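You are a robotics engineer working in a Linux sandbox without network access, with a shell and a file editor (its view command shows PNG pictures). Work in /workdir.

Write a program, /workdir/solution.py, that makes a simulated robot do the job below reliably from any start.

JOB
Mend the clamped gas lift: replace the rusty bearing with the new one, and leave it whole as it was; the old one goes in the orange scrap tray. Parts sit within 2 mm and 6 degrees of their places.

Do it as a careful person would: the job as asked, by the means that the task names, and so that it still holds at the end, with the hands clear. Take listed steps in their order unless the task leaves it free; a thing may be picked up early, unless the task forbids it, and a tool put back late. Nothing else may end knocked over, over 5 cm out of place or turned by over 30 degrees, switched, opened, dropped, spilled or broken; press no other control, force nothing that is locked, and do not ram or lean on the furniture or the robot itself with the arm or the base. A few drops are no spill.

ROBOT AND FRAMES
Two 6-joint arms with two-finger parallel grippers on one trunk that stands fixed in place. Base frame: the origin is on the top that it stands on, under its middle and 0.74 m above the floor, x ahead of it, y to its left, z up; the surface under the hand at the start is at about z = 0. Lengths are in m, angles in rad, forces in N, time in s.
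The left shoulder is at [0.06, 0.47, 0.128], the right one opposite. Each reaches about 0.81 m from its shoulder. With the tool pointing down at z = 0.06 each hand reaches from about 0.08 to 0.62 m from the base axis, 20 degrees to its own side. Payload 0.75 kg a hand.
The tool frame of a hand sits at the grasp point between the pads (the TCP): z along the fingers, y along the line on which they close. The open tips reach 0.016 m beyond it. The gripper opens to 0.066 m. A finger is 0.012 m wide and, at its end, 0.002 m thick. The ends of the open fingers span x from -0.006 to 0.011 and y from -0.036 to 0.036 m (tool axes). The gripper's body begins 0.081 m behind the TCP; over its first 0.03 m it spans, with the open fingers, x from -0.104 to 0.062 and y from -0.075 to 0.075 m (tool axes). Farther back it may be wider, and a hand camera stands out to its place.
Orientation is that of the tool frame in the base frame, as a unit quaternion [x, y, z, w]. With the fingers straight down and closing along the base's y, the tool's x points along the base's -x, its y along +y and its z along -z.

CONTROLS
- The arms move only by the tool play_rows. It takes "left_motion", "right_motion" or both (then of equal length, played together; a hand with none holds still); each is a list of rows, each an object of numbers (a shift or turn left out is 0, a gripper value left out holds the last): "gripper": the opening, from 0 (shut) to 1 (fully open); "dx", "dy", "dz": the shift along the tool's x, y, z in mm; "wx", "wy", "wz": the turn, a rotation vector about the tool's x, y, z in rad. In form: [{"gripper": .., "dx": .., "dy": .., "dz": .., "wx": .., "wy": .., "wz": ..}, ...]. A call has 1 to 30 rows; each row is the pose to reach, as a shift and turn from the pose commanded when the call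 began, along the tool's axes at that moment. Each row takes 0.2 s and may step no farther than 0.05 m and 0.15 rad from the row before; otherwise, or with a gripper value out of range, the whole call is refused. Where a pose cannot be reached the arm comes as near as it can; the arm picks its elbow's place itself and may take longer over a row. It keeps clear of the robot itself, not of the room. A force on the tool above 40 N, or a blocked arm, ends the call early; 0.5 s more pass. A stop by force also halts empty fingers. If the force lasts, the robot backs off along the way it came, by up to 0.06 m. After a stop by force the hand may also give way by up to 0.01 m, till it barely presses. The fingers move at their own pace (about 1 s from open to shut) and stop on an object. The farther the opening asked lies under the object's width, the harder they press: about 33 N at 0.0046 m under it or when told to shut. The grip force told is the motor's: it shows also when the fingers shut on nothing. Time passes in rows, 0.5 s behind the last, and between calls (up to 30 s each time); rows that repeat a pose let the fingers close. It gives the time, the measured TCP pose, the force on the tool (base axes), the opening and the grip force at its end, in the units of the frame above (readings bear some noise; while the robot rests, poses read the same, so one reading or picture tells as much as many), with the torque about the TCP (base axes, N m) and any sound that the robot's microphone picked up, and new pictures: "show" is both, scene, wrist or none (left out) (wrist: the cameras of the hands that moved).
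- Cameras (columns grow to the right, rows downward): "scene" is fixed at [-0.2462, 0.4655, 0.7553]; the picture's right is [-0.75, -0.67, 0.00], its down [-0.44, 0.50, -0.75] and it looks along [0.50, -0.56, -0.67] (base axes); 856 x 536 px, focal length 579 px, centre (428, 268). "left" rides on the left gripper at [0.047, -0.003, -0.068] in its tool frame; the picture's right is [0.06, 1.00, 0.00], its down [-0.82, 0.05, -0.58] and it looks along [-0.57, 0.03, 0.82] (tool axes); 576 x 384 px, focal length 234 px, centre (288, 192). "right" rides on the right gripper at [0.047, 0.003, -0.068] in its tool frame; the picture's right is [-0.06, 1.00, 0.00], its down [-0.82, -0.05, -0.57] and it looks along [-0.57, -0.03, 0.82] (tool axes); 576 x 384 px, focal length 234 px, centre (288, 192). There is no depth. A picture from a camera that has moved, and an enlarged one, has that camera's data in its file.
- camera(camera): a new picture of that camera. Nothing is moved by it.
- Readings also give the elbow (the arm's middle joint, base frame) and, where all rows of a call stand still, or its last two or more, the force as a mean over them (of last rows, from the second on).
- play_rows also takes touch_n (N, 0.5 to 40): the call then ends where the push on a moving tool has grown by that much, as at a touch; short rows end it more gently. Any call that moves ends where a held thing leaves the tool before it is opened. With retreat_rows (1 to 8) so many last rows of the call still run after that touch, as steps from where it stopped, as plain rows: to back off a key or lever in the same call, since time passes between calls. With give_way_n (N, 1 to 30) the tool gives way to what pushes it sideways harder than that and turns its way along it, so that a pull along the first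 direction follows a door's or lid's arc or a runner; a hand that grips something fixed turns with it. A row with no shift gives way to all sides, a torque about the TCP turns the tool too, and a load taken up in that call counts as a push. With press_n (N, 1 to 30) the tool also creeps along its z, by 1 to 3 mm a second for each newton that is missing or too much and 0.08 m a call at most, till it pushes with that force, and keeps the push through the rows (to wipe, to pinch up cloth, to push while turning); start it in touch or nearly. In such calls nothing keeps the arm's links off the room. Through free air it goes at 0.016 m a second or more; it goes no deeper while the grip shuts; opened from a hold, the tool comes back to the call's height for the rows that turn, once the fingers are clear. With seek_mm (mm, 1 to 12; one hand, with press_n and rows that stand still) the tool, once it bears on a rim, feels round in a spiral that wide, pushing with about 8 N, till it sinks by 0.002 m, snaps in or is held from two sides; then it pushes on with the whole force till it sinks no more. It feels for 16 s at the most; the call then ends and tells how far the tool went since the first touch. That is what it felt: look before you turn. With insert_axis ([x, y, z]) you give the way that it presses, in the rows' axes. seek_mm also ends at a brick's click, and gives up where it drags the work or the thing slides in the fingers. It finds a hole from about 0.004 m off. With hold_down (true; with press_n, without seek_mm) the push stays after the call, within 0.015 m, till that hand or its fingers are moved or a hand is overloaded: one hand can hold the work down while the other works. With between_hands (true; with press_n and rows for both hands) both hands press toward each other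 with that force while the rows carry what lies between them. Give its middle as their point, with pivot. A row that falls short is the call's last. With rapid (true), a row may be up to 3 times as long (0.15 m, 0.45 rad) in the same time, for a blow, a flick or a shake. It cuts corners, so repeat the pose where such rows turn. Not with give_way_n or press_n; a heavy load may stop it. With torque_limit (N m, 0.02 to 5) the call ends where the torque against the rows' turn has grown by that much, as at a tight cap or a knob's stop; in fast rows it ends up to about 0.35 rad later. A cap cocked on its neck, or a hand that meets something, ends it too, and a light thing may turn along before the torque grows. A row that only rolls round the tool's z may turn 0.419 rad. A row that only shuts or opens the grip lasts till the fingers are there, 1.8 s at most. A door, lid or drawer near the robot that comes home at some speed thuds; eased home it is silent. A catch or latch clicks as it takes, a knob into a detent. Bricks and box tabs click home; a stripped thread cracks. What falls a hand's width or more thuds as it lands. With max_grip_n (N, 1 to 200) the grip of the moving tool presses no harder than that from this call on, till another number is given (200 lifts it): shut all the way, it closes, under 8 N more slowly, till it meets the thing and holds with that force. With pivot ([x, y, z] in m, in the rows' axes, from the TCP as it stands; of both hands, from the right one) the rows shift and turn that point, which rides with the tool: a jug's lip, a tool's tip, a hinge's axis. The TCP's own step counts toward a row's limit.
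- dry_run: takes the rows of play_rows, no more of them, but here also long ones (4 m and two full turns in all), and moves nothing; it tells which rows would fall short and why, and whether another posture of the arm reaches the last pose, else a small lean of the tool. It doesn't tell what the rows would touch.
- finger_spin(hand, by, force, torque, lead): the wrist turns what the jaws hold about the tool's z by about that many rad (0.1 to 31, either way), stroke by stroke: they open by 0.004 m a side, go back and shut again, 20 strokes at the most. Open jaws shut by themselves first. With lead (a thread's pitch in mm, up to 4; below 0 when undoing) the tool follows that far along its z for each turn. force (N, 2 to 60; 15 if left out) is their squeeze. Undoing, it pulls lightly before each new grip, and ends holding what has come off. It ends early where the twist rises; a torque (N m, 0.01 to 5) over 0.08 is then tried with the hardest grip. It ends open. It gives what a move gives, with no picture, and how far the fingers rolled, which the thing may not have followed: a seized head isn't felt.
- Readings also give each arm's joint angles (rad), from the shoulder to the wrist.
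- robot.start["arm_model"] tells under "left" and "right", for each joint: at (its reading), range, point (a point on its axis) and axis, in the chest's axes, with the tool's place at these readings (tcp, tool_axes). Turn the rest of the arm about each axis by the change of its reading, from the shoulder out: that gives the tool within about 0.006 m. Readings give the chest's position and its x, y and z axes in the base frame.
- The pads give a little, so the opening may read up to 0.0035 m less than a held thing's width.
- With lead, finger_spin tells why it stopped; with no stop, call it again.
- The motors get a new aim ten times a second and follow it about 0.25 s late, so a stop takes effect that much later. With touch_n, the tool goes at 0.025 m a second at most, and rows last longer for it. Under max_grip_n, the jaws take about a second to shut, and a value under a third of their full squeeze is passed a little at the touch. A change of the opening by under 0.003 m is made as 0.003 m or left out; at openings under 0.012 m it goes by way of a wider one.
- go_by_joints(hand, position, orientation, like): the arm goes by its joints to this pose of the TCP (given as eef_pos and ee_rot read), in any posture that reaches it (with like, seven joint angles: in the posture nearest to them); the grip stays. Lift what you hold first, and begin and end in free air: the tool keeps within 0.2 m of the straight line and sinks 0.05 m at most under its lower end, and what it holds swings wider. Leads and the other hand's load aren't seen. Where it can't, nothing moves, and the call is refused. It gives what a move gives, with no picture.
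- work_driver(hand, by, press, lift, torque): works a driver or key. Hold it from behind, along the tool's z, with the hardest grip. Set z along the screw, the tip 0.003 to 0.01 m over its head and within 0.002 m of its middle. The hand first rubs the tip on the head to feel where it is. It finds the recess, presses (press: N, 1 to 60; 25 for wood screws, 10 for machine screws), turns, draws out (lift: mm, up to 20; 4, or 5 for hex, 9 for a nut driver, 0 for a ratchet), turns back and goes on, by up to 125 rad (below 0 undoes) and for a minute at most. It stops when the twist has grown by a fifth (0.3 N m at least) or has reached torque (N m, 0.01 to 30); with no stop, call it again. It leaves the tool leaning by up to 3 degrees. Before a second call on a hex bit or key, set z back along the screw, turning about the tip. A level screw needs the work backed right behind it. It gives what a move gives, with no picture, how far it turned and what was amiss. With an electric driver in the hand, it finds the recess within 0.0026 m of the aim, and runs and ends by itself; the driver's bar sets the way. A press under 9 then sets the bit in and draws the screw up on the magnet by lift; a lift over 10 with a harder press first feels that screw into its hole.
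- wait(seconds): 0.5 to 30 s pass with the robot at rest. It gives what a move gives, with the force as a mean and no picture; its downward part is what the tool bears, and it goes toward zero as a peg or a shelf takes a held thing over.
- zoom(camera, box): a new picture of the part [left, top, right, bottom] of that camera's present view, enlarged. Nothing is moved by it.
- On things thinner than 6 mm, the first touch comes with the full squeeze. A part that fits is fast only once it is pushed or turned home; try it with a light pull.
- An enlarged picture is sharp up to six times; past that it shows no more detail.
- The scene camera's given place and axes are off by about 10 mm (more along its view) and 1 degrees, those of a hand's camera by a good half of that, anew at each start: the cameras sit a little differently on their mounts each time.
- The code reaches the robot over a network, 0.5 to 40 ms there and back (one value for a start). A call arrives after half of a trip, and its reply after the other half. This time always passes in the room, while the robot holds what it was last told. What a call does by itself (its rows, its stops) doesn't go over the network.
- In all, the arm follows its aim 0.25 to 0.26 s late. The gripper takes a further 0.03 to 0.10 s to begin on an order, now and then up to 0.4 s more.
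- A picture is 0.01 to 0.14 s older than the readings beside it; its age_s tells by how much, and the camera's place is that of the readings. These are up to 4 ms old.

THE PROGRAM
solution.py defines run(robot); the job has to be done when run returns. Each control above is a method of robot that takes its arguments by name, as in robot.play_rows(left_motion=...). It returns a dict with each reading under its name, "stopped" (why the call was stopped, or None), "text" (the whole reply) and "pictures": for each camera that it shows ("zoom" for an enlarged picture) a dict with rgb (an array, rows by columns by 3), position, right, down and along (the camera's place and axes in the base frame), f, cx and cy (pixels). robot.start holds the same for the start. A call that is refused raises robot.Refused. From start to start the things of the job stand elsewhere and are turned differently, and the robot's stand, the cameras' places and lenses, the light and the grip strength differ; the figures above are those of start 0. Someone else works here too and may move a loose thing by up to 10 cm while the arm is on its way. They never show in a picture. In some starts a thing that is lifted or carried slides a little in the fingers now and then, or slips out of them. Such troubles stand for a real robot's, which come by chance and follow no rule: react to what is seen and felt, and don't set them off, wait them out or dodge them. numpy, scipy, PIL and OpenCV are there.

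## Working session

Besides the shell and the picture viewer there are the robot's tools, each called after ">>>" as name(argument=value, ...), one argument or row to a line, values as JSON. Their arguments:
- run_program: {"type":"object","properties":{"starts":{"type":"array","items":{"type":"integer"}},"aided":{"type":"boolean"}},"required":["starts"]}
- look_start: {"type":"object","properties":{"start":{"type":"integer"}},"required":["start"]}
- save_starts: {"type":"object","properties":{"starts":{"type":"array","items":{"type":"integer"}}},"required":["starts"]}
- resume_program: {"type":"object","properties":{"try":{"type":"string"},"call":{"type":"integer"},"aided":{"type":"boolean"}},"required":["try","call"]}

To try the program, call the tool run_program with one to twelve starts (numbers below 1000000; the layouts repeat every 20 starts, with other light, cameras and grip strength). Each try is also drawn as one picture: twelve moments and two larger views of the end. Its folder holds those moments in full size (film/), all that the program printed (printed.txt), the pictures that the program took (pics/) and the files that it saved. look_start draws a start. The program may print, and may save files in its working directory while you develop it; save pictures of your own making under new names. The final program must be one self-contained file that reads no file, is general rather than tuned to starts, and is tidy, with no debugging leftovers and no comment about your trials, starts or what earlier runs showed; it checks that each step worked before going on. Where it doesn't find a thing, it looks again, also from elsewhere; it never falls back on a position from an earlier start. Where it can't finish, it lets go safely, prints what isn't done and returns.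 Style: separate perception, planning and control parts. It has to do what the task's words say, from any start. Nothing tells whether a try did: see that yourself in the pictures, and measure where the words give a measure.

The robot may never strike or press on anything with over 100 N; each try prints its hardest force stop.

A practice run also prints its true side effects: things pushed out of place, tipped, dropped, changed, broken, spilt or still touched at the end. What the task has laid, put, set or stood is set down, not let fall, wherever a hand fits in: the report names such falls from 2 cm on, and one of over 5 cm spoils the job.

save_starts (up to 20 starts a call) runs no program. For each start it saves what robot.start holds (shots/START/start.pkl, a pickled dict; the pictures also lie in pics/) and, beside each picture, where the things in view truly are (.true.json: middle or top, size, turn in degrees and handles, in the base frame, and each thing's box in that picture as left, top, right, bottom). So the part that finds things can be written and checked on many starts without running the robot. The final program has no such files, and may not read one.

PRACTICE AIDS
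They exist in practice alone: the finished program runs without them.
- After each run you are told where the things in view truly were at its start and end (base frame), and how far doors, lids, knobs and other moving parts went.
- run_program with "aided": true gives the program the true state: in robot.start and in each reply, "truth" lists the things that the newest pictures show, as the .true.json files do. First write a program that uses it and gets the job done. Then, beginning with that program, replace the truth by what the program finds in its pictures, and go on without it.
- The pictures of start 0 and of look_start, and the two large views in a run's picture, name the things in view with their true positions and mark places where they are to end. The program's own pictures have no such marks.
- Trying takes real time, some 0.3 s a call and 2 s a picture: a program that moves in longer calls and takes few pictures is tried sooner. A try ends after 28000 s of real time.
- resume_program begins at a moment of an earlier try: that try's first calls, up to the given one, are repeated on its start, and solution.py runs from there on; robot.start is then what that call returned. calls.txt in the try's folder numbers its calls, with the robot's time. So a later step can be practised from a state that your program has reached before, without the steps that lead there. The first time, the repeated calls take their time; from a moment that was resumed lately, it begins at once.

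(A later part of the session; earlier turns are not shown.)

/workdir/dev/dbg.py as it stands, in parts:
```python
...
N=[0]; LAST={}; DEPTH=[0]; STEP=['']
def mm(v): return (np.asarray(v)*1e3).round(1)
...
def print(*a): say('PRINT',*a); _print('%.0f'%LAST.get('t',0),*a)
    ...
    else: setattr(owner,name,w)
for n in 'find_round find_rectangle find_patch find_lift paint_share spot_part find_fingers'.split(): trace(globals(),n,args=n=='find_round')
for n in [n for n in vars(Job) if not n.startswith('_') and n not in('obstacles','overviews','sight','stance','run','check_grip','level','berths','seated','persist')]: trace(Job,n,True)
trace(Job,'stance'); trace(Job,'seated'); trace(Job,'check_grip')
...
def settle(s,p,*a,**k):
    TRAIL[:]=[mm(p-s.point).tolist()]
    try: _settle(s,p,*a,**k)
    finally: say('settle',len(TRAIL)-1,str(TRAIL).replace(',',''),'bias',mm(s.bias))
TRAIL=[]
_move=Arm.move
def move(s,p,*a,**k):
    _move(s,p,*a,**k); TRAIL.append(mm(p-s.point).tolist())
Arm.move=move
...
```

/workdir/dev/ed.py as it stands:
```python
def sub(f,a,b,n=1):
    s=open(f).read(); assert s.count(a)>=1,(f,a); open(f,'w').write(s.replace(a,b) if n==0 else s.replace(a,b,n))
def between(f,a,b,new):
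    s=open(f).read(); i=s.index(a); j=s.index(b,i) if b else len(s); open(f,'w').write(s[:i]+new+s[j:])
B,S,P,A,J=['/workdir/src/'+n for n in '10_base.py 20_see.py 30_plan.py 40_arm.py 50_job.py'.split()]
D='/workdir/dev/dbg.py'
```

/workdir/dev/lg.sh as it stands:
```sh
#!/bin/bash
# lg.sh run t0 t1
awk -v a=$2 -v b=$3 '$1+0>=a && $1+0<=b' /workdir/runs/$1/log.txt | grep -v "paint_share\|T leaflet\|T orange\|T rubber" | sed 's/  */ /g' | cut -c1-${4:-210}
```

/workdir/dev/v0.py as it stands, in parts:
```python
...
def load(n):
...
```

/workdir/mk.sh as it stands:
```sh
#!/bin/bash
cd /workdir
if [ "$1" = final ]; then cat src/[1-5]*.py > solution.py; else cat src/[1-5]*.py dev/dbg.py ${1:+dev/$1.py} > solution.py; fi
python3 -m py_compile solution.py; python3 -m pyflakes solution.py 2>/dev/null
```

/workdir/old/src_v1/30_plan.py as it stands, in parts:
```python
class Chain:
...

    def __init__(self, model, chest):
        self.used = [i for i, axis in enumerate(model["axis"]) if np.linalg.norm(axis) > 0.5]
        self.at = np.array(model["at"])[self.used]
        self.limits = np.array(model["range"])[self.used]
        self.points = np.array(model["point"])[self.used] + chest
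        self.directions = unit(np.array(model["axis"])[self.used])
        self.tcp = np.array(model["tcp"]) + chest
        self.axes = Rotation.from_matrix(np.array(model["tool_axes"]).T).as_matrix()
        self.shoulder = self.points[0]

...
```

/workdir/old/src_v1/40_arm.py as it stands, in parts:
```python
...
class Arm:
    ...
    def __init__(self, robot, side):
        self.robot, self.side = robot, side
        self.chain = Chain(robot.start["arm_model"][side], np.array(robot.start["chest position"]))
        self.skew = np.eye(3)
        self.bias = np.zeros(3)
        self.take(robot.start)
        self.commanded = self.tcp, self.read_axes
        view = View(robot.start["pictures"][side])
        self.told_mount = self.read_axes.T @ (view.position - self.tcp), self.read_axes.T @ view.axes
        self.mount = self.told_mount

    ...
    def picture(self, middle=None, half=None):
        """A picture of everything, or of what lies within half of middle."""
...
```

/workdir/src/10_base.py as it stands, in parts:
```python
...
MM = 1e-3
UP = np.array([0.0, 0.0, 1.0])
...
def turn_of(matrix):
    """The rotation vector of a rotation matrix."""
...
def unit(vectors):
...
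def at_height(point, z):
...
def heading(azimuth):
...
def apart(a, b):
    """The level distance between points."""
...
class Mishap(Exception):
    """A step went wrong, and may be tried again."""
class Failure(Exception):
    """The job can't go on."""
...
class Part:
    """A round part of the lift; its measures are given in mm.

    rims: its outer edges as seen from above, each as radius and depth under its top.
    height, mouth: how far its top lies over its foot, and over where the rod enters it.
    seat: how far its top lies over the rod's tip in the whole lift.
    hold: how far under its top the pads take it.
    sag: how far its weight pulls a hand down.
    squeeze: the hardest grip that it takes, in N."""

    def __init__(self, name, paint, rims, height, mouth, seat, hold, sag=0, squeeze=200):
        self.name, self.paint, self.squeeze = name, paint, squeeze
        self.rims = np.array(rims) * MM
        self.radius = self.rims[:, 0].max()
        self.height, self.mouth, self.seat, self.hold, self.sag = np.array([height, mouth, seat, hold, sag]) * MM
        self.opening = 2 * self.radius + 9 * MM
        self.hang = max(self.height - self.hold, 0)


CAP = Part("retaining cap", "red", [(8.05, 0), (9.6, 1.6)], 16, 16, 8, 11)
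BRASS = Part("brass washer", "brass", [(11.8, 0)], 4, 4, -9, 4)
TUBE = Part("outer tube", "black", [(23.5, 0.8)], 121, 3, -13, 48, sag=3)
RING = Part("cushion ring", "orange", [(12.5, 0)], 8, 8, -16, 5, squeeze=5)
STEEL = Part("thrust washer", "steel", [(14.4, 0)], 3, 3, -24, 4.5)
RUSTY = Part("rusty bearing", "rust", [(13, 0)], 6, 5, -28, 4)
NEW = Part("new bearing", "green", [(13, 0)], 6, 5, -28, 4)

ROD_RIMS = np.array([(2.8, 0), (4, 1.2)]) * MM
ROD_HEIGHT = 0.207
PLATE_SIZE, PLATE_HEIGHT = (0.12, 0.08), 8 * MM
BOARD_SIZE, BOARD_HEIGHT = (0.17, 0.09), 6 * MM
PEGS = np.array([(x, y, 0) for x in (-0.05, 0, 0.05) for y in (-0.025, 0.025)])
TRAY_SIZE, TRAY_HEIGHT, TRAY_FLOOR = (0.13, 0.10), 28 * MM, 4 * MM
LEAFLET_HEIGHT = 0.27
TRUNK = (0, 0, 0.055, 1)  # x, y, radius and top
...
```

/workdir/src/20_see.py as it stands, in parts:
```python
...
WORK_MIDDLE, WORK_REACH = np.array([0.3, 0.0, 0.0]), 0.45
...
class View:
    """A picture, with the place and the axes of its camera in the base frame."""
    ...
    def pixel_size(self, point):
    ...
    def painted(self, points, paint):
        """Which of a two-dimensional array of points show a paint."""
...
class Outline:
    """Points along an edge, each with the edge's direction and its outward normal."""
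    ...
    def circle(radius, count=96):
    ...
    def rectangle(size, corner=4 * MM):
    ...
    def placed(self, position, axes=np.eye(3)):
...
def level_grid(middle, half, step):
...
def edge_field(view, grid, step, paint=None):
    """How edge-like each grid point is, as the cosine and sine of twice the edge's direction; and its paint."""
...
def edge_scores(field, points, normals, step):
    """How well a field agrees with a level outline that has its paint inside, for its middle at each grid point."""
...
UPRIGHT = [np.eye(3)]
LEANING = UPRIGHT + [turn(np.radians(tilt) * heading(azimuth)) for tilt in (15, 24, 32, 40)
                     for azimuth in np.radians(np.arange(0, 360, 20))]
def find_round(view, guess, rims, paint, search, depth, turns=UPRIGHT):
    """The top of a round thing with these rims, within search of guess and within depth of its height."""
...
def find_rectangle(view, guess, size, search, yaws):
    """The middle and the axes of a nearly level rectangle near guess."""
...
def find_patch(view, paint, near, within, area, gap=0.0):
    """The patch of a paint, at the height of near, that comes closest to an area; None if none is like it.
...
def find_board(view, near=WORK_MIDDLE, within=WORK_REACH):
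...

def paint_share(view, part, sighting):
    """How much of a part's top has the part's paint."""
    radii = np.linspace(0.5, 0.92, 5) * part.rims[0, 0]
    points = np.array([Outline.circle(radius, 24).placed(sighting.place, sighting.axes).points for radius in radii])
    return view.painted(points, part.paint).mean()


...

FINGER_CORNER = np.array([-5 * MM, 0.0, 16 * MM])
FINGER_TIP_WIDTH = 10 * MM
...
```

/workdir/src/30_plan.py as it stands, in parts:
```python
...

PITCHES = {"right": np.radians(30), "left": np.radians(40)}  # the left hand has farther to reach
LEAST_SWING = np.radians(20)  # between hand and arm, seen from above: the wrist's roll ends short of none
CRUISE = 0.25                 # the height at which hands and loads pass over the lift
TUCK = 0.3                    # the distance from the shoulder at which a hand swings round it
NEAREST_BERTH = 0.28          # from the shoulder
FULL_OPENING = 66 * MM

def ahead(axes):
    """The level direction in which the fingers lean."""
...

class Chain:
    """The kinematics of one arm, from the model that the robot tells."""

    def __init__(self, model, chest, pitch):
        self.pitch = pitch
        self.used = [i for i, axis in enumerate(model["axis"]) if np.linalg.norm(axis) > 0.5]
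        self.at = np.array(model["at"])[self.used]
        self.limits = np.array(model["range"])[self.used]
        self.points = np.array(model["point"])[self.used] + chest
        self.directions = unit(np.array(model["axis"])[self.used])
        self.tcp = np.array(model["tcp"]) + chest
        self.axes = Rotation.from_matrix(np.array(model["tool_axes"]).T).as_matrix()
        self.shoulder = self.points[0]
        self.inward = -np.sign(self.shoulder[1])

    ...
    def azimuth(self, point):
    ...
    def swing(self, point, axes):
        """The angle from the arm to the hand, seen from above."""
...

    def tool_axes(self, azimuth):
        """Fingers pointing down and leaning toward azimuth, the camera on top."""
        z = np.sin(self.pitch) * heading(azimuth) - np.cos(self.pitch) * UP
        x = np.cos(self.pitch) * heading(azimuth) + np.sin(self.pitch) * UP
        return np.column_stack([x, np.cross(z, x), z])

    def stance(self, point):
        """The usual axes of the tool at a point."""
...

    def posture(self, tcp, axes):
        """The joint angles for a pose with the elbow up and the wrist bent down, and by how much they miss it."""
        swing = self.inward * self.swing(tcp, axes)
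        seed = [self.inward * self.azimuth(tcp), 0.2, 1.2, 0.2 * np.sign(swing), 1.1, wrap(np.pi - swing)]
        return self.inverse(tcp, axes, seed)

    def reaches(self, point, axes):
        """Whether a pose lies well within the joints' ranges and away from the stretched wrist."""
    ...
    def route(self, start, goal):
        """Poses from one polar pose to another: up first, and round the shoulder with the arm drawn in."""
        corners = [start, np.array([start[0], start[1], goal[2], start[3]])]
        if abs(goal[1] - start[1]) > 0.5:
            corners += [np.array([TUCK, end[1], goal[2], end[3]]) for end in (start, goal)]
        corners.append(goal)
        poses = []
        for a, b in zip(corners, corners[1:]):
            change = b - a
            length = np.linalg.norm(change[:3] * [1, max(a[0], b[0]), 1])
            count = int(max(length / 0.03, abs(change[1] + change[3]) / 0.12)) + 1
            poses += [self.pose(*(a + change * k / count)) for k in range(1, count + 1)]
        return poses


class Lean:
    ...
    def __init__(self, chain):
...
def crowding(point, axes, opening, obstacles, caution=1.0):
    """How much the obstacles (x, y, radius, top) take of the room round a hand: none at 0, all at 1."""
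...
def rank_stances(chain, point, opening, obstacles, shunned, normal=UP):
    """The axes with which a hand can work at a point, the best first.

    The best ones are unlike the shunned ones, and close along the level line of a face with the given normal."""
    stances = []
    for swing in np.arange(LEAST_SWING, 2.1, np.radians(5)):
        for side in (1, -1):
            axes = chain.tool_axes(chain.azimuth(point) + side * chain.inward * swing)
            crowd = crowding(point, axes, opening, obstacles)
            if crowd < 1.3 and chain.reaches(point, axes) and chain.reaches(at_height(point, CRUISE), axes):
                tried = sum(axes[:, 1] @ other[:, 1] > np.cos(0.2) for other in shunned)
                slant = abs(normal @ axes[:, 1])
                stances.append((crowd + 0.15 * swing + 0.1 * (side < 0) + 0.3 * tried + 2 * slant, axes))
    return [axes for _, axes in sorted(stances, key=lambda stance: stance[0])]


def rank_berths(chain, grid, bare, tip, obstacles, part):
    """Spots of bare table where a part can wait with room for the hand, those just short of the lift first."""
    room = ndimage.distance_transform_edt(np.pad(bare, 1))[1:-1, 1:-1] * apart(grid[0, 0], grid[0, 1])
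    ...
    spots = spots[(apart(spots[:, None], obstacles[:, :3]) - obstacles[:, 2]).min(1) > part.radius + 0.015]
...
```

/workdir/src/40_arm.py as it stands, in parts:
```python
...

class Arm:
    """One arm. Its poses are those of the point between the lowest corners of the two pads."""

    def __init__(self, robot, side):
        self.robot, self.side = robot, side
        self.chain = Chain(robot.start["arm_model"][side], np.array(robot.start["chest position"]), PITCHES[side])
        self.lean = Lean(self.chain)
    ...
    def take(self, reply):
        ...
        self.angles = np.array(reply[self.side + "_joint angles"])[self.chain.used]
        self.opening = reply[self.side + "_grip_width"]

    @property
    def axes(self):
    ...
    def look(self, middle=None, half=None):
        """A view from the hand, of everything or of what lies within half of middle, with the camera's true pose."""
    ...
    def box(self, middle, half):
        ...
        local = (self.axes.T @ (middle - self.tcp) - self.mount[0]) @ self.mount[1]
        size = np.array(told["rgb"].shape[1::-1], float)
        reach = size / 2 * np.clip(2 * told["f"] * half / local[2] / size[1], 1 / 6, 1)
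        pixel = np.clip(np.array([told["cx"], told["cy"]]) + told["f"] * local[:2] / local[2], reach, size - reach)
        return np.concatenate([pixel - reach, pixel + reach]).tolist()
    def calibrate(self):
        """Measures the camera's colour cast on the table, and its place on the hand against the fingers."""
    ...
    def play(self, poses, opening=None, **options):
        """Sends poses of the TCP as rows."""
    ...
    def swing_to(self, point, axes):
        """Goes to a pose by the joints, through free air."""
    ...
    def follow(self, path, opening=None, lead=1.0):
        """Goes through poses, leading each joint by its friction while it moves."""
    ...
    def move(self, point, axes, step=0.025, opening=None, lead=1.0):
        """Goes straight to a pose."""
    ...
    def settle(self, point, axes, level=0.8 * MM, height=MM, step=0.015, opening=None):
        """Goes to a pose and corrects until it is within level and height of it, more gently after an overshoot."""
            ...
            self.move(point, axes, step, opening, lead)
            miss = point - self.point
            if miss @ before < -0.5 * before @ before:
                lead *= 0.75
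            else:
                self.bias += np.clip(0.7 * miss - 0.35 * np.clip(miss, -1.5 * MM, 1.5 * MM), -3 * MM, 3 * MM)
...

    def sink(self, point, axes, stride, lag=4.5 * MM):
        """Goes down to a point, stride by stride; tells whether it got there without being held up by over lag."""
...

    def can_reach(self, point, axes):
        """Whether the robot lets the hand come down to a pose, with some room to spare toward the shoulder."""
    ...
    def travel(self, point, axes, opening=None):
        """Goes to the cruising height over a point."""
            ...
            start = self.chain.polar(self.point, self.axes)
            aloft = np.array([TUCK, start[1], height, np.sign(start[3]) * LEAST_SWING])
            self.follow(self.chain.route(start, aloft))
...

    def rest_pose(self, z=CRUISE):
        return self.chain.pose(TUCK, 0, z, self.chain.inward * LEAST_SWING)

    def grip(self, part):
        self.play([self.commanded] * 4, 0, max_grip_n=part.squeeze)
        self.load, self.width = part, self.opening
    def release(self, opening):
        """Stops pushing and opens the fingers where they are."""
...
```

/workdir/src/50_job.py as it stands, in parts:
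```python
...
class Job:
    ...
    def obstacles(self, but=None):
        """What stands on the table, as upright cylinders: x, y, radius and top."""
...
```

```bash
cd /workdir; rm -rf old/src_v3; cp -r src old/src_v3; cd dev; cat > /tmp/ed1.py <<'E'
from ed import *
sub(B,'[(8.05, 0), (9.6, 1.6)]','[(8, 0), (9.5, 1.5)]')
sub(P,'''PITCHES = {"right": np.radians(30), "left": np.radians(40)}  # the left hand has farther to reach
''','''PITCH = np.radians(30)        # of the fingers from the upright
FAR_PITCH = np.radians(40)    # the left hand's at the lift, which is near the end of its reach
''')
sub(P,'''class Chain:
''','''def pitch_of(axes):
    return np.arctan2(axes[:, 2] @ ahead(axes), -axes[2, 2])


def tool_axes(azimuth, pitch=PITCH):
    """Fingers pointing down and leaning toward azimuth, the camera on top."""
    z = np.sin(pitch) * heading(azimuth) - np.cos(pitch) * UP
    x = np.cos(pitch) * heading(azimuth) + np.sin(pitch) * UP
    return np.column_stack([x, np.cross(z, x), z])


class Chain:
''')
sub(P,'''    def __init__(self, model, chest, pitch):
        self.pitch = pitch
''','''    def __init__(self, model, chest):
''')
between(P,'    def tool_axes(self, azimuth):','    def posture(self','''    def stance(self, point, pitch=PITCH):
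        """The usual axes of the tool at a point."""
        return tool_axes(self.azimuth(point) + self.inward * LEAST_SWING, pitch)

    def polar(self, point, axes):
        return np.array([apart(point, self.shoulder), self.azimuth(point), point[2], self.swing(point, axes),
                         pitch_of(axes)])

    def pose(self, distance, azimuth, z, swing, pitch=PITCH):
        return at_height(self.shoulder + distance * heading(azimuth), z), tool_axes(azimuth + swing, pitch)

    def lookout(self, azimuth, z=CRUISE):
        """A pose with the arm drawn in, turned by azimuth from straight ahead toward the other arm."""
        return self.pose(TUCK, self.inward * azimuth, z, self.inward * LEAST_SWING)

''')
sub(P,'''        corners = [start, np.array([start[0], start[1], goal[2], start[3]])]''','''        corners = [start, np.array([*start[:2], goal[2], *start[3:]])]''')
sub(P,'np.array([TUCK, end[1], goal[2], end[3]])','np.array([TUCK, end[1], goal[2], end[3], PITCH])')
sub(P,'abs(change[1] + change[3]) / 0.12))','abs(change[1] + change[3]) / 0.12, abs(change[4]) / 0.06))')
sub(P,'axes = chain.tool_axes(chain.azimuth(point)','axes = tool_axes(chain.azimuth(point)')
between(P,'def rank_berths',None,'''def rank_berths(chains, grid, bare, wish, obstacles, part):
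    """Spots of bare table where a part can wait with room for the hands of these arms, those nearest to wish first."""
    room = ndimage.distance_transform_edt(np.pad(bare, 1))[1:-1, 1:-1] * apart(grid[0, 0], grid[0, 1])
    spots = grid[::2, ::2][room[::2, ::2] > part.radius + 0.018]
    for chain in chains:
        spots = spots[(apart(spots, chain.shoulder) > NEAREST_BERTH) & (apart(spots, chain.shoulder) < REACH)]
    spots = spots[(apart(spots[:, None], obstacles[:, :3]) - obstacles[:, 2]).min(1) > part.radius + 0.03]
    for spot in spots[np.argsort(apart(spots, wish))]:
        point, near = spot + part.hang * UP, obstacles[apart(obstacles[:, :3], spot) < 0.25]
        if all(crowding(point, chain.stance(spot), part.opening, near, 1.3) == 0
               and chain.reaches(point, chain.stance(spot)) for chain in chains):
            yield spot


''')
sub(P,'''FULL_OPENING = 66''','''REACH = 0.58                  # from the shoulder
FULL_OPENING = 66''')
sub(A,', np.array(robot.start["chest position"]), PITCHES[side])',', np.array(robot.start["chest position"]))')
sub(A,'''        self.opening = reply[self.side + "_grip_width"]
''','''        self.opening = reply[self.side + "_grip_width"]
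        self.push = reply[self.side + "_ft_force"][2]
''')
sub(A,'''            aloft = np.array([TUCK, start[1], height, np.sign(start[3]) * LEAST_SWING])''','''            aloft = np.array([TUCK, start[1], height, np.sign(start[3]) * LEAST_SWING, PITCH])''')
between(A,'    def rest_pose','    def grip','')
sub(A,'''    def grip(self, part):
        self.play([self.commanded] * 4, 0, max_grip_n=part.squeeze)''','''    def grip(self, part, squeeze):
        self.play([self.commanded] * 4, 0, max_grip_n=squeeze)''')
sub(A,'2 * told["f"] * half / local[2] / size[1]','2 * told["f"] * half / depth / size[1]')
sub(A,'told["f"] * local[:2] / local[2]','told["f"] * local[:2] / depth')
sub(A,'''        size = np.array(told["rgb"].shape[1::-1], float)
''','''        size, depth = np.array(told["rgb"].shape[1::-1], float), max(local[2], 0.02)
''')
sub(D,'''    _move(s,p,*a,**k); TRAIL.append(mm(p-s.point).tolist())''','''    _move(s,p,*a,**k); TRAIL.append(mm(p-s.point).tolist()+['F%.0f'%s.push])''')
sub(D,"str(TRAIL).replace(',','')","str(TRAIL).replace(',','').replace(\"'\",'')",0)
E
python3 /tmp/ed1.py 2>&1 || (cp /tmp/ed1.py . && python3 ed1.py && rm ed1.py); grep -n "pitch" ../src/30_plan.py | head -20
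```

```text
Traceback (most recent call last):
  File "/tmp/ed1.py", line 1, in <module>
    from ed import *
ModuleNotFoundError: No module named 'ed'
20:def pitch_of(axes):
24:def tool_axes(azimuth, pitch=PITCH):
26:    z = np.sin(pitch) * heading(azimuth) - np.cos(pitch) * UP
27:    x = np.cos(pitch) * heading(azimuth) + np.sin(pitch) * UP
78:    def stance(self, point, pitch=PITCH):
80:        return tool_axes(self.azimuth(point) + self.inward * LEAST_SWING, pitch)
84:                         pitch_of(axes)])
86:    def pose(self, distance, azimuth, z, swing, pitch=PITCH):
87:        return at_height(self.shoulder + distance * heading(azimuth), z), tool_axes(azimuth + swing, pitch)
```

```bash
cd /workdir; cat > src/50_job.py <<'E'
# ---------------------------------------------------------------------------------------------------------
# The job
# ---------------------------------------------------------------------------------------------------------

COVERS = (CAP, BRASS, TUBE, RING, STEEL)  # what has to come off the rod before the bearing, from the top
ATTEMPTS = 8


class Job:
    def __init__(self, robot):
        self.robot = robot
        self.right, self.left = Arm(robot, "right"), Arm(robot, "left")
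        self.busy = self.left
        self.tips, self.levels = {}, {}  # the rod's tip and the table's height, as each arm has them
        self.stack = {part: part.seat for part in COVERS + (RUSTY,)}  # what is on the rod, and how far over its tip
        self.loose = {}    # the tops of the parts that are off the rod
        self.shunned = []  # the axes with which a hand has failed to pick up the present part
        self.board = self.tray = self.table = None
        self.leaflet = np.zeros((0, 3))

    def call(self, arm):
        """Sends the other arm out of an arm's way."""
        if self.busy is not arm:
            self.busy.travel(*self.busy.chain.lookout(0))
            self.busy = arm

    def other(self, arm):
        return self.left if arm is self.right else self.right

    def at_rod(self, arm, tip=None):
        """The axes with which a hand works at the rod."""
        return arm.chain.stance(self.tips[arm] if tip is None else tip, FAR_PITCH if arm is self.left else PITCH)

    # Finding the fixed things

    def overviews(self, arm):
        """Wide views: from the scene camera, then from a hand on its way round its shoulder."""
        yield View(self.robot.start["pictures"]["scene"])
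        yield View(self.robot.camera(camera="scene")["pictures"]["scene"])
        for azimuth in (0.7, 1.1, 0.3):
            arm.travel(*arm.chain.lookout(azimuth))
            yield arm.look()

    def spot(self, arm, find, name):
        for view in self.overviews(arm):
            sighting = find(view)
            if sighting:
                return sighting
        raise Failure(f"the {name} can't be found")

    def wake(self, arm):
        """Turns a hand into its working posture at its own side, and calibrates its camera."""
        self.call(arm)
        point, axes = arm.chain.lookout(0, LEAFLET_HEIGHT + 0.07)
        arm.swing_to(point, axes)
        for z in (0.12, 0.18, 0.08):
            arm.move(at_height(point, z), axes, opening=FULL_OPENING)
            if arm.calibrate():
                return
        raise Failure(f"the {arm.side} camera doesn't show the fingers")

    def level_on_board(self, axes):
        """Levels the right hand, just over the board, against the board's face."""
        arm = self.right
        yaw = turn_of(self.board.axes)[2]
        for _ in range(3):
            arm.move(self.board.place + 0.08 * UP, axes, opening=FULL_OPENING)
            board = find_rectangle(arm.look(), self.board.place, BOARD_SIZE, 0.025, yaw + np.radians(range(-8, 9, 2)))
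            if board.share < 0.7:
                return False
            self.board = board._replace(place=arm.level(board.axes[:, 2], board.place))
            self.levels[arm] = self.board.place[2] - BOARD_HEIGHT
            if board.axes[2, 2] > np.cos(np.radians(1)):
                return True
        return False

    def measure_board(self):
        arm = self.right
        self.board = self.spot(arm, find_board, "peg board")
        for _ in range(3):
            arm.travel(self.board.place, arm.chain.stance(self.board.place))
            self.board = find_board(arm.look(), self.board.place, 0.2) or self.board
            axes = self.stance(arm, self.board.place + 0.08 * UP, FULL_OPENING)
            arm.travel(self.board.place, axes)
            if self.level_on_board(axes):
                return
        raise Failure("the peg board can't be measured")

    def measure_lift(self, arm, tip):
        """Finds the rod's tip under the cap, near tip, and levels the hand against the lift."""
        axes = self.at_rod(arm, tip)
        back = -0.05 * ahead(axes)
        arm.travel(tip + back, axes, FULL_OPENING)
        for _ in range(6):
            patch = find_patch(arm.look(tip, 0.07), CAP.paint, tip + CAP.seat * UP, 0.07, np.pi * CAP.radius ** 2)
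            if patch:
                tip = at_height(patch.place, tip[2])
            if patch and apart(tip, arm.point) < 8 * MM:
                top = find_round(arm.look(tip, 0.02), tip + CAP.seat * UP, CAP.rims, CAP.paint, 5 * MM, 15 * MM)
                foot = tip - (ROD_HEIGHT - PLATE_HEIGHT) * UP
                plate = find_rectangle(arm.look(foot, 0.11), foot, PLATE_SIZE, 0.035, np.radians(range(0, 180, 3)))
                if top.share > 0.6 and plate.share > 0.3:
                    up = unit(top.place - plate.place)
                    tip = self.tips[arm] = arm.level(up, top.place) - CAP.seat * UP
                    self.levels.setdefault(arm, tip[2] - ROD_HEIGHT)
                    if up[2] > np.cos(np.radians(1)):
                        return
            arm.move(at_height(tip + (0 if patch else 2 * back), CRUISE + 0.01), axes)
        raise Failure(f"the {arm.side} hand can't measure the lift")

    def look_around(self, arm, azimuths):
        views = []
        for azimuth in azimuths:
            arm.travel(*arm.chain.lookout(azimuth))
            views.append(arm.look())
        return views

    def survey(self):
        right, left = self.right, self.left
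        self.wake(left)
        self.measure_lift(left, self.spot(left, find_lift, "lift").place)
        views = [left.look()] + self.look_around(left, (1.1, 0.5))
        self.wake(right)
        self.tips[right] = self.tips[left]
        self.measure_board()
        self.loose[NEW] = self.board.place + NEW.height * UP
        views += self.look_around(right, (-0.2, 0.4, 1.2))
        self.measure_lift(right, self.tips[right])
        self.table, self.leaflet = map_table(views + [right.look()])

    # Choosing places and stances

    def obstacles(self, but=None):
        """What stands on the table, as upright cylinders: x, y, radius and top."""
        tip, level = self.tips[self.right], self.levels.get(self.right, 0)
        rows = [TRUNK, (*tip[:2], 0.03 if TUBE in self.stack else 0.016, level + ROD_HEIGHT + CAP.seat),
                (*tip[:2], 0.045, level + 0.045), (*tip[:2], np.hypot(*PLATE_SIZE) / 2, level + PLATE_HEIGHT)]
        rows += [(*peg[:2], radius * MM, self.board.place[2] + top * MM) for radius, top in ((7, 12), (3, 20))
                 for peg in self.board.place + PEGS @ self.board.axes.T]
        rows += [(*top[:2], part.radius, top[2]) for part, top in self.loose.items() if part is not but]
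        rows += [(*point[:2], 0.01, point[2]) for point in self.leaflet]
        if self.tray:
            rim = Outline.rectangle(TRAY_SIZE, 0).placed(self.tray.place, self.tray.axes).points[::2]
            rows += [(*point[:2], 2 * MM, self.levels[self.left] + TRAY_HEIGHT) for point in rim]
        return np.array(rows)

    def berths(self, part, arms):
        """The spots where a part can wait within reach of some arms, the best first.

        The tube waits beside the lift, the small parts in the open before the right shoulder."""
        wish = self.tips[self.right] - [0.1, 0.04, 0]
        if part is not TUBE and self.left not in arms:
            wish = self.right.chain.shoulder + [0.38, 0, 0]
        return rank_berths([arm.chain for arm in arms], *self.table, wish, self.obstacles(part), part)

    def stance(self, arm, point, opening, part=None, normal=UP):
        """The axes with which a hand best works at a point."""
        for axes in rank_stances(arm.chain, point, opening, self.obstacles(part), self.shunned, normal):
            if arm.can_reach(point, axes):
                return axes
        raise Mishap("no hand fits there")

    # Finding the parts

    def sight(self, arm, part, guess, search, depth, turns=UPRIGHT):
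        """A part's top near guess, or None."""
        view = arm.look(guess, part.radius + search + 3 * MM)
        seen = find_round(view, guess, part.rims, part.paint, search, depth, turns)
        return seen if shows_part(view, part, seen) else None

    def hover(self, arm, part, top, axes, turns=UPRIGHT):
        """Brings the open fingers just over a part's top, and sights it from there."""
        arm.settle(top + 0.015 * UP, axes, 2 * MM, 3 * MM, 0.025, part.opening)
        seen = self.sight(arm, part, top, 8 * MM, 10 * MM, turns)
        if seen is None:
            raise Mishap("it isn't where it should be")
        return seen

    def note_on_rod(self, arm, part, seen):
        """Notes how high a part is on the rod: in its seat, unless it is clearly seen elsewhere."""
        height = seen.place[2] - self.tips[arm][2]
        self.stack[part] = part.seat if abs(height - part.seat) < part.doubt else height

    def look_on_rod(self, arm, part):
        """Notes whether a part is on the rod, and how high."""
        tip, axes = self.tips[arm], self.at_rod(arm)
        arm.travel(tip, axes, part.opening)
        arm.move(tip + (part.mouth + 0.015) * UP, axes)
        seen = self.sight(arm, part, tip + (part.seat + part.mouth) / 2 * UP, 8 * MM,
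                          (part.mouth - part.seat) / 2 + 2 * MM)
        self.stack.pop(part, None)
        if seen:
            self.note_on_rod(arm, part, seen)
            self.loose.pop(part, None)

    def locate(self, arm, part, near, within):
        """A loose part within some distance of near, as the hand sees it from where it is; or None."""
        for guess in spot_part(arm.look(near, within + part.radius), part, near, within):
            seen = self.sight(arm, part, guess, 5 * MM, 25 * MM, UPRIGHT if part in (CAP, TUBE) else LEANING)
            if seen and seen.place[2] > self.levels[arm] + part.height - 0.012:
                return seen
        return None

    def search(self, arm, part):
        """Finds a part that is off the rod: where it was last, else round about."""
        last = self.loose[part]
        for shift, swing in ((0, 0), (-0.1, 0), (0.05, 0.3), (0.05, -0.3)):
            distance, azimuth = arm.chain.polar(last, arm.axes)[:2]
            arm.travel(*arm.chain.pose(max(distance + shift, TUCK - 0.03), azimuth + swing, CRUISE,
                                       arm.chain.inward * LEAST_SWING), FULL_OPENING)
            seen = self.locate(arm, part, last, 0.25)
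            if seen:
                self.loose[part] = seen.place
                return seen
        raise Failure(f"the {part.name} can't be found")

    def check_grip(self, arm):
        """Where the held part's top is from the pads' corners, in the tool frame."""
        part = arm.load
        seen = self.sight(arm, part, arm.point + part.hold * UP, 9 * MM, 5 * MM)
        if seen is None:
            raise Mishap("it doesn't sit squarely in the fingers")
        return arm.axes.T @ (seen.place - arm.point)

    # Handling the parts

    def grasp(self, arm, part, top, axes, squeeze, flush):
        """Takes hold of a part from above; flush says that the pads feel their way down to what it lies on."""
        goal = top - part.hold * UP - MM * ahead(axes)
        if arm.sink(goal - (0.012 if flush else -2 * MM) * UP, axes, max(3.5 * MM, part.hold / 4)):
            arm.settle(goal, axes, step=5 * MM)
        elif arm.point[2] > goal[2] + 7 * MM:
            raise Mishap("something is in the way")
        else:
            goal[2] = arm.point[2]
            arm.settle(goal + 2.5 * MM * UP, axes, height=1.5 * MM)
            arm.move(goal - 2.5 * MM * UP, axes, 2 * MM)
        arm.grip(part, squeeze)
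        if not -6 * MM < arm.opening - 2 * part.radius < (4 * MM if part is TUBE else MM):
            arm.release(part.opening)
            raise Mishap("the fingers missed it")
        return goal

    def take_off(self, arm, part):
        """Draws a part off the rod."""
        tip, axes = self.tips[arm], self.at_rod(arm)
        arm.travel(tip, axes)
        seen = self.hover(arm, part, tip + self.stack[part] * UP, axes)
        if part is CAP and len(self.loose) == 1 and RUSTY in self.stack:
            tip = self.tips[arm] = seen.place - CAP.seat * UP
        self.note_on_rod(arm, part, seen)
        top = at_height(seen.place, (seen.place[2] + 2 * (tip[2] + self.stack[part])) / 3)
        goal = self.grasp(arm, part, top, axes, max(part.squeeze, 12), part is BRASS and self.seated(part))
        del self.stack[part]
        arm.move(at_height(goal, tip[2] + part.hang + 0.012), axes, 8 * MM if part is TUBE else 4 * MM)
        self.check_grip(arm)

    def pick_up(self, arm, part):
        """Picks up a part that lies loose; tells whether it lay flat."""
        found = self.search(arm, part)
        flat = tilt_of(found) < np.radians(12)
        axes = self.stance(arm, found.place - part.hold * UP, part.opening, part, UP if flat else found.axes[:, 2])
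        arm.travel(found.place, axes)
        arm.move(found.place + 0.06 * UP, axes)
        seen = self.locate(arm, part, found.place, 0.035)
        if seen is None or abs(tilt_of(seen) - tilt_of(found)) > np.radians(15):
            raise Mishap("it isn't where it should be")
        seen = self.hover(arm, part, seen.place, axes, UPRIGHT if flat else LEANING)
        self.shunned.append(axes)
        goal = self.grasp(arm, part, seen.place, axes, part.squeeze, part.hang == 0)
        del self.loose[part]
        arm.move(goal + 0.025 * UP, axes, 5 * MM)
        self.shunned.clear()
        return flat

    def set_down(self, arm, spot, axes):
        """Lowers the held part until the surface near spot bears it, and lets go."""
        part = arm.load
        goal = spot + part.hang * UP
        arm.settle(goal + 0.015 * UP, axes, 3 * MM, 2 * MM, 0.025)
        if arm.sink(goal - 0.025 * UP, axes, 3.5 * MM):
            raise Mishap("nothing bears it there")
        top = self.loose[part] = arm.point + (part.height - part.hang) * UP
        arm.release(part.opening)
        arm.move(top + 0.03 * UP, axes, 0.01)
        seen = self.sight(arm, part, top, 10 * MM, 10 * MM)
        if seen:
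            self.loose[part] = seen.place

    def lay_aside(self, arm, *others):
        """Sets the held part down on the table, within reach of other arms too."""
        part = arm.load
        for spot in islice(self.berths(part, (arm,) + others), 40):
            spot, axes = at_height(spot, self.levels[arm]), arm.chain.stance(spot)
            if arm.can_reach(spot + part.hang * UP, axes):
                arm.travel(spot, axes)
                return self.set_down(arm, spot, axes)
        raise Failure(f"there is no free spot for the {part.name}")

    def fetch(self, arm, part):
        """Takes a part from wherever it is; one that leans is first laid flat."""
        self.call(arm)
        if part in self.stack:
            self.take_off(arm, part)
        elif not self.pick_up(arm, part):
            self.lay_aside(arm)
            self.pick_up(arm, part)

    def thread(self, arm):
        """Lowers the held part over the rod, down to its seat."""
        part, tip, axes = arm.load, self.tips[arm], self.at_rod(arm)
        arm.travel(tip, axes)
        held = axes @ self.check_grip(arm)
        arm.settle(tip + (part.height + 8 * MM) * UP - held, axes, 1.5 * MM, 3 * MM)
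        if part is TUBE and not arm.sink(tip + (part.mouth + 8 * MM) * UP - held, axes, 15 * MM, 8 * MM):
            raise Mishap("it doesn't go over the cylinder")
        for shift in np.array([(0, 0, 0), (0, 0, 0), (0, 1, 0), (0, -1, 0), (1, 0, 0), (-1, 0, 0)]) * MM:
            aim = tip + shift - axes @ self.check_grip(arm)
            arm.settle(aim + (part.mouth + 3 * MM) * UP, axes, 0.5 * MM, 1.8 * MM, 3 * MM)
            arm.sink(aim + (part.mouth - 8 * MM - part.sag) * UP, axes, 3.7 * MM, 5.5 * MM)
            if arm.point[2] < aim[2] + part.mouth - 2.5 * MM:
                break
        else:
            raise Mishap("it doesn't go on the rod")
        if part is CAP:
            arm.sink(aim + (part.seat - 0.028) * UP, axes, 5 * MM, 0.03, PRESS_FORCE)
            arm.move(aim + part.seat * UP, axes, 5 * MM)
        else:
            arm.sink(aim + (part.seat - 3 * MM) * UP, axes, 7 * MM, 7 * MM)
        self.stack[part] = part.seat
        arm.release(part.opening)

    def find_tray(self, arm):
        """Brings the hand over the middle of the tray; gives its axes there."""
        self.tray = self.tray or self.spot(arm, find_tray, "scrap tray")
        distance, azimuth = arm.chain.polar(self.tray.place, arm.axes)[:2]
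        arm.travel(*arm.chain.pose(max(distance - 0.1, TUCK), azimuth, CRUISE, arm.chain.inward * LEAST_SWING))
        self.tray = find_tray(arm.look(), self.tray.place, 0.25, 0.06) or self.spot(arm, find_tray, "scrap tray")
        axes = self.stance(arm, at_height(self.tray.place, self.levels[arm] + TRAY_FLOOR), RUSTY.opening, RUSTY)
        arm.travel(self.tray.place, axes)
        for _ in range(3):
            arm.move(at_height(self.tray.place, self.levels[arm] + 0.075), axes)
            tray = find_tray(arm.look(), self.tray.place, 0.2, 0.06)
            if tray is None or apart(tray.place, arm.point) > 0.04:
                break
            self.tray = tray
            if apart(tray.place, arm.point) < 8 * MM:
                return axes
        raise Mishap("the tray isn't where it was")

    # The steps

    def remove(self, part):
        self.fetch(self.right, part)
        self.lay_aside(self.right)

    def scrap(self, part):
        arm = self.left
        self.fetch(arm, part)
        axes = self.find_tray(arm)
        self.set_down(arm, at_height(self.tray.place, self.levels[arm] + TRAY_FLOOR), axes)
        arm.move(at_height(self.tray.place, self.levels[arm] + 0.075), axes)
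        tray, seen = find_tray(arm.look(), self.tray.place, 0.2, 0.06), self.locate(arm, part, self.loose[part], 0.04)
        if not (tray and seen and apart(tray.place, seen.place) < min(TRAY_SIZE) / 2):
            raise Mishap("it isn't in the tray")

    def seated(self, part):
        return self.stack.get(part) == part.seat

    def mount(self, part):
        arm = self.right
        if not self.seated(part):
            self.fetch(arm, part)
            self.thread(arm)
            self.note_on_rod(arm, part, self.hover(arm, part, self.tips[arm] + part.seat * UP, self.at_rod(arm)))
        if not self.seated(part):
            raise Mishap("it doesn't sit in its place")

    def recover(self, part):
        """After a mishap, gets the hand free and empty, and notes what has become of the part."""
        arm = self.busy
        arm.bias = np.zeros(3)
        if arm.load:
            self.lay_aside(arm)
        elif part not in self.loose:
            self.loose[part] = at_height(arm.point, self.levels[arm] + part.height)
            arm.release(part.opening)
            self.look_on_rod(arm, part)

    def persist(self, step, part):
        """Does a step, beginning again after each mishap."""
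        for attempt in range(ATTEMPTS):
            try:
                if attempt:
                    self.recover(part)
                return step(part)
            except Mishap as mishap:
                print(f"A mishap with the {part.name}: {mishap}")
        raise Failure(f"the {part.name} can't be handled")

    def run(self):
        self.survey()
        for part in COVERS:
            self.persist(self.remove, part)
        self.persist(self.scrap, RUSTY)
        for part in (NEW,) + COVERS[::-1]:
            self.persist(self.mount, part)
        self.call(self.left)


def run(robot):
    Job(robot).run()
E
cd dev; cat > /tmp/e.py <<'E'
import sys; sys.path.insert(0,'/workdir/dev')
from ed import *
sub(B,'''    squeeze: the hardest grip that it takes, in N."""

    def __init__(self, name, paint, rims, height, mouth, seat, hold, sag=0, squeeze=200):''','''    doubt: how far off its height may seem in a picture.
    squeeze: the hardest grip that leaves it round, in N."""

    def __init__(self, name, paint, rims, height, mouth, seat, hold, sag=0, doubt=4.5, squeeze=200):''')
sub(B,'''        self.height, self.mouth, self.seat, self.hold, self.sag = np.array([height, mouth, seat, hold, sag]) * MM
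''','''        self.height, self.mouth, self.seat, self.hold = np.array([height, mouth, seat, hold]) * MM
        self.sag, self.doubt = sag * MM, doubt * MM
''')
sub(B,'16, 16, 8, 11)','16, 16, 8, 11, doubt=2)')
sub(B,'48, sag=3)','48, sag=3, doubt=2)')
sub(B,'''ROD_RIMS = np.array([(2.8, 0), (4, 1.2)]) * MM
''','')
between(S,'def paint_share','FINGER_CORNER =','''def tilt_of(sighting):
    return np.arccos(np.clip(sighting.axes[2, 2], -1, 1))


def paint_share(view, paint, sighting, inner, outer):
    """How much of a ring round a sighting has a paint."""
    points = [Outline.circle(radius, 24).placed(sighting.place, sighting.axes).points
              for radius in np.linspace(inner, outer, 5)]
    return view.painted(np.array(points), paint).mean()


def shows_part(view, part, sighting):
    """Whether a sighting is the part's top: it has its paint, and a clear rim or another paint round it."""
    inside = paint_share(view, part.paint, sighting, 0.5 * part.rims[0, 0], 0.92 * part.rims[0, 0])
    outside = paint_share(view, part.paint, sighting, 1.15 * part.radius, 1.4 * part.radius)
    return inside > 0.35 and sighting.share > (0.65 if outside > 0.5 * inside and part is not STEEL else 0.5)


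def spot_part(view, part, near, within):
    """The likeliest places of a part's top in a wide view, the nearest first."""
    step = max(view.pixel_size(near), MM)
    grid = level_grid(near, within + 1.1 * part.radius, step)
    rim = Outline.circle(part.radius)
    edges = edge_scores(edge_field(view, grid, step), rim.points, rim.normals, step)
    paint = ndimage.uniform_filter(view.painted(grid, part.paint).astype(float), int(1.6 * part.radius / step))
    scores = (edges + 0.1) * (paint + 0.05) * (paint > 0.15)
    peaks = (scores == ndimage.maximum_filter(scores, int(2 * part.radius / step))) & (scores > 0.1)
    places = grid[peaks][np.argsort(-scores[peaks])][:5]
    return places[np.argsort(apart(places, near))]


def map_table(views, step=5 * MM):
    """A grid over the table with a mask of where it is bare, and points on the leaflet, which leans away."""
    grid = level_grid(WORK_MIDDLE, 0.7, step)
    bare = np.any([view.painted(grid, "table") for view in views], axis=0)
    paper = np.any([view.painted(grid, "paper") for view in views], axis=0) & ~bare & (grid[..., 0] > 0.2)
    paper = ndimage.binary_opening(ndimage.binary_closing(paper, np.ones((3, 3))), np.ones((4, 4)))
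    sheet = grid + np.minimum(2.5 * step * paper.cumsum(1), LEAFLET_HEIGHT)[..., None] * UP
    return (grid, ndimage.median_filter(bare, 3)), sheet[::3, ::3][paper[::3, ::3]]


''')
between(A,'    def sink(','    def can_reach','''    def sink(self, point, axes, stride, lag=4.5 * MM, force=TOUCH_FORCE):
        """Goes down to a point, stride by stride; tells whether it got there, held up by less than lag and force."""
        for z in np.append(np.arange(self.point[2] - stride, point[2] + MM, -stride), point[2]):
            self.move(at_height(point, z), axes, step=max(stride / 5, 1.5 * MM))
            if self.point[2] - z > lag + (self.load.sag if self.load else 0) or self.push > force:
                return False
            self.bias += 0.4 * np.clip(at_height(point - self.point, 0), -MM, MM)
        return True

''')
sub(A,'''class Arm:''','''TOUCH_FORCE = 13  # what the joints' friction alone doesn't show
PRESS_FORCE = 28  # drives the cap home


class Arm:''')
sub(A,'''            miss = point - self.point
            if miss @ before''','''            miss = point - self.point
            if self.push > 1.5 * TOUCH_FORCE and miss[2] < 0:
                raise Mishap("something is in the way")
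            if miss @ before''')
sub(D,"'level','berths','seated','persist')","'berths','seated','persist','call','other','at_rod','note_on_rod','look_around')")
sub(D,"find_lift paint_share spot_part","find_lift shows_part spot_part")
sub('/workdir/dev/lg.sh','paint_share','shows_part -> True')
E
python3 /tmp/e.py; cd ..; ./mk.sh; cat > dev/e12.py <<'E'


def _run(robot):
    job=Job(robot); job.survey(); arm=job.right
    rng=np.random.default_rng(int(abs(robot.start['left_eef_pos'][0])*1e4)+int(job.tips[arm][0]*1e5))
    names={CAP:'retaining cap',BRASS:'brass washer',TUBE:'outer tube',RING:'cushion ring',STEEL:'thrust washer',RUSTY:'rusty bearing'}
    for part in COVERS+(RUSTY,):
        job.take_off(arm,part)
        spot=next(job.berths(part,(arm,)))
        height=CRUISE+max(part.hang-0.02,0)
        path=arm.chain.route(arm.chain.polar(arm.point,arm.axes),arm.chain.polar(at_height(spot,height),arm.chain.stance(spot)))
        k=int(rng.uniform(.25,1)*len(path))
        arm.follow(path[:k+1]); at=arm.point
        arm.load=None; arm.play([arm.commanded]*12,part.opening+.01)
        arm.travel(at,arm.axes,FULL_OPENING)
        r=robot.camera(camera='right'); r2=robot.camera(camera='scene')
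        T=[t for t in r['truth']+r2['truth'] if t['name']==names[part] and 'centre' in t and not(part is STEEL and abs(t['centre'][2]-.171)<.003)]
        if not T: print(part.name[:5],'at',mm(at),'LOST'); continue
        c=np.array(T[0]['centre']); print(part.name[:5],'moved',mm(c-at)[:2].round(),'to',mm(c),'tilt',T[0]['tilt'])
        STEP[0]='drop_'+part.name.split()[0]+'_%d'%T[0]['tilt']
        d,az=arm.chain.polar(c,arm.axes)[:2]
        try:
            arm.travel(*arm.chain.pose(np.clip(d,.28,.5),az,CRUISE,LEAST_SWING))
            arm.look(); arm.look(c,.08 if part is TUBE else .02)
        except Mishap as m: print(m)
E
./mk.sh e12
```

```text
(no output)
```

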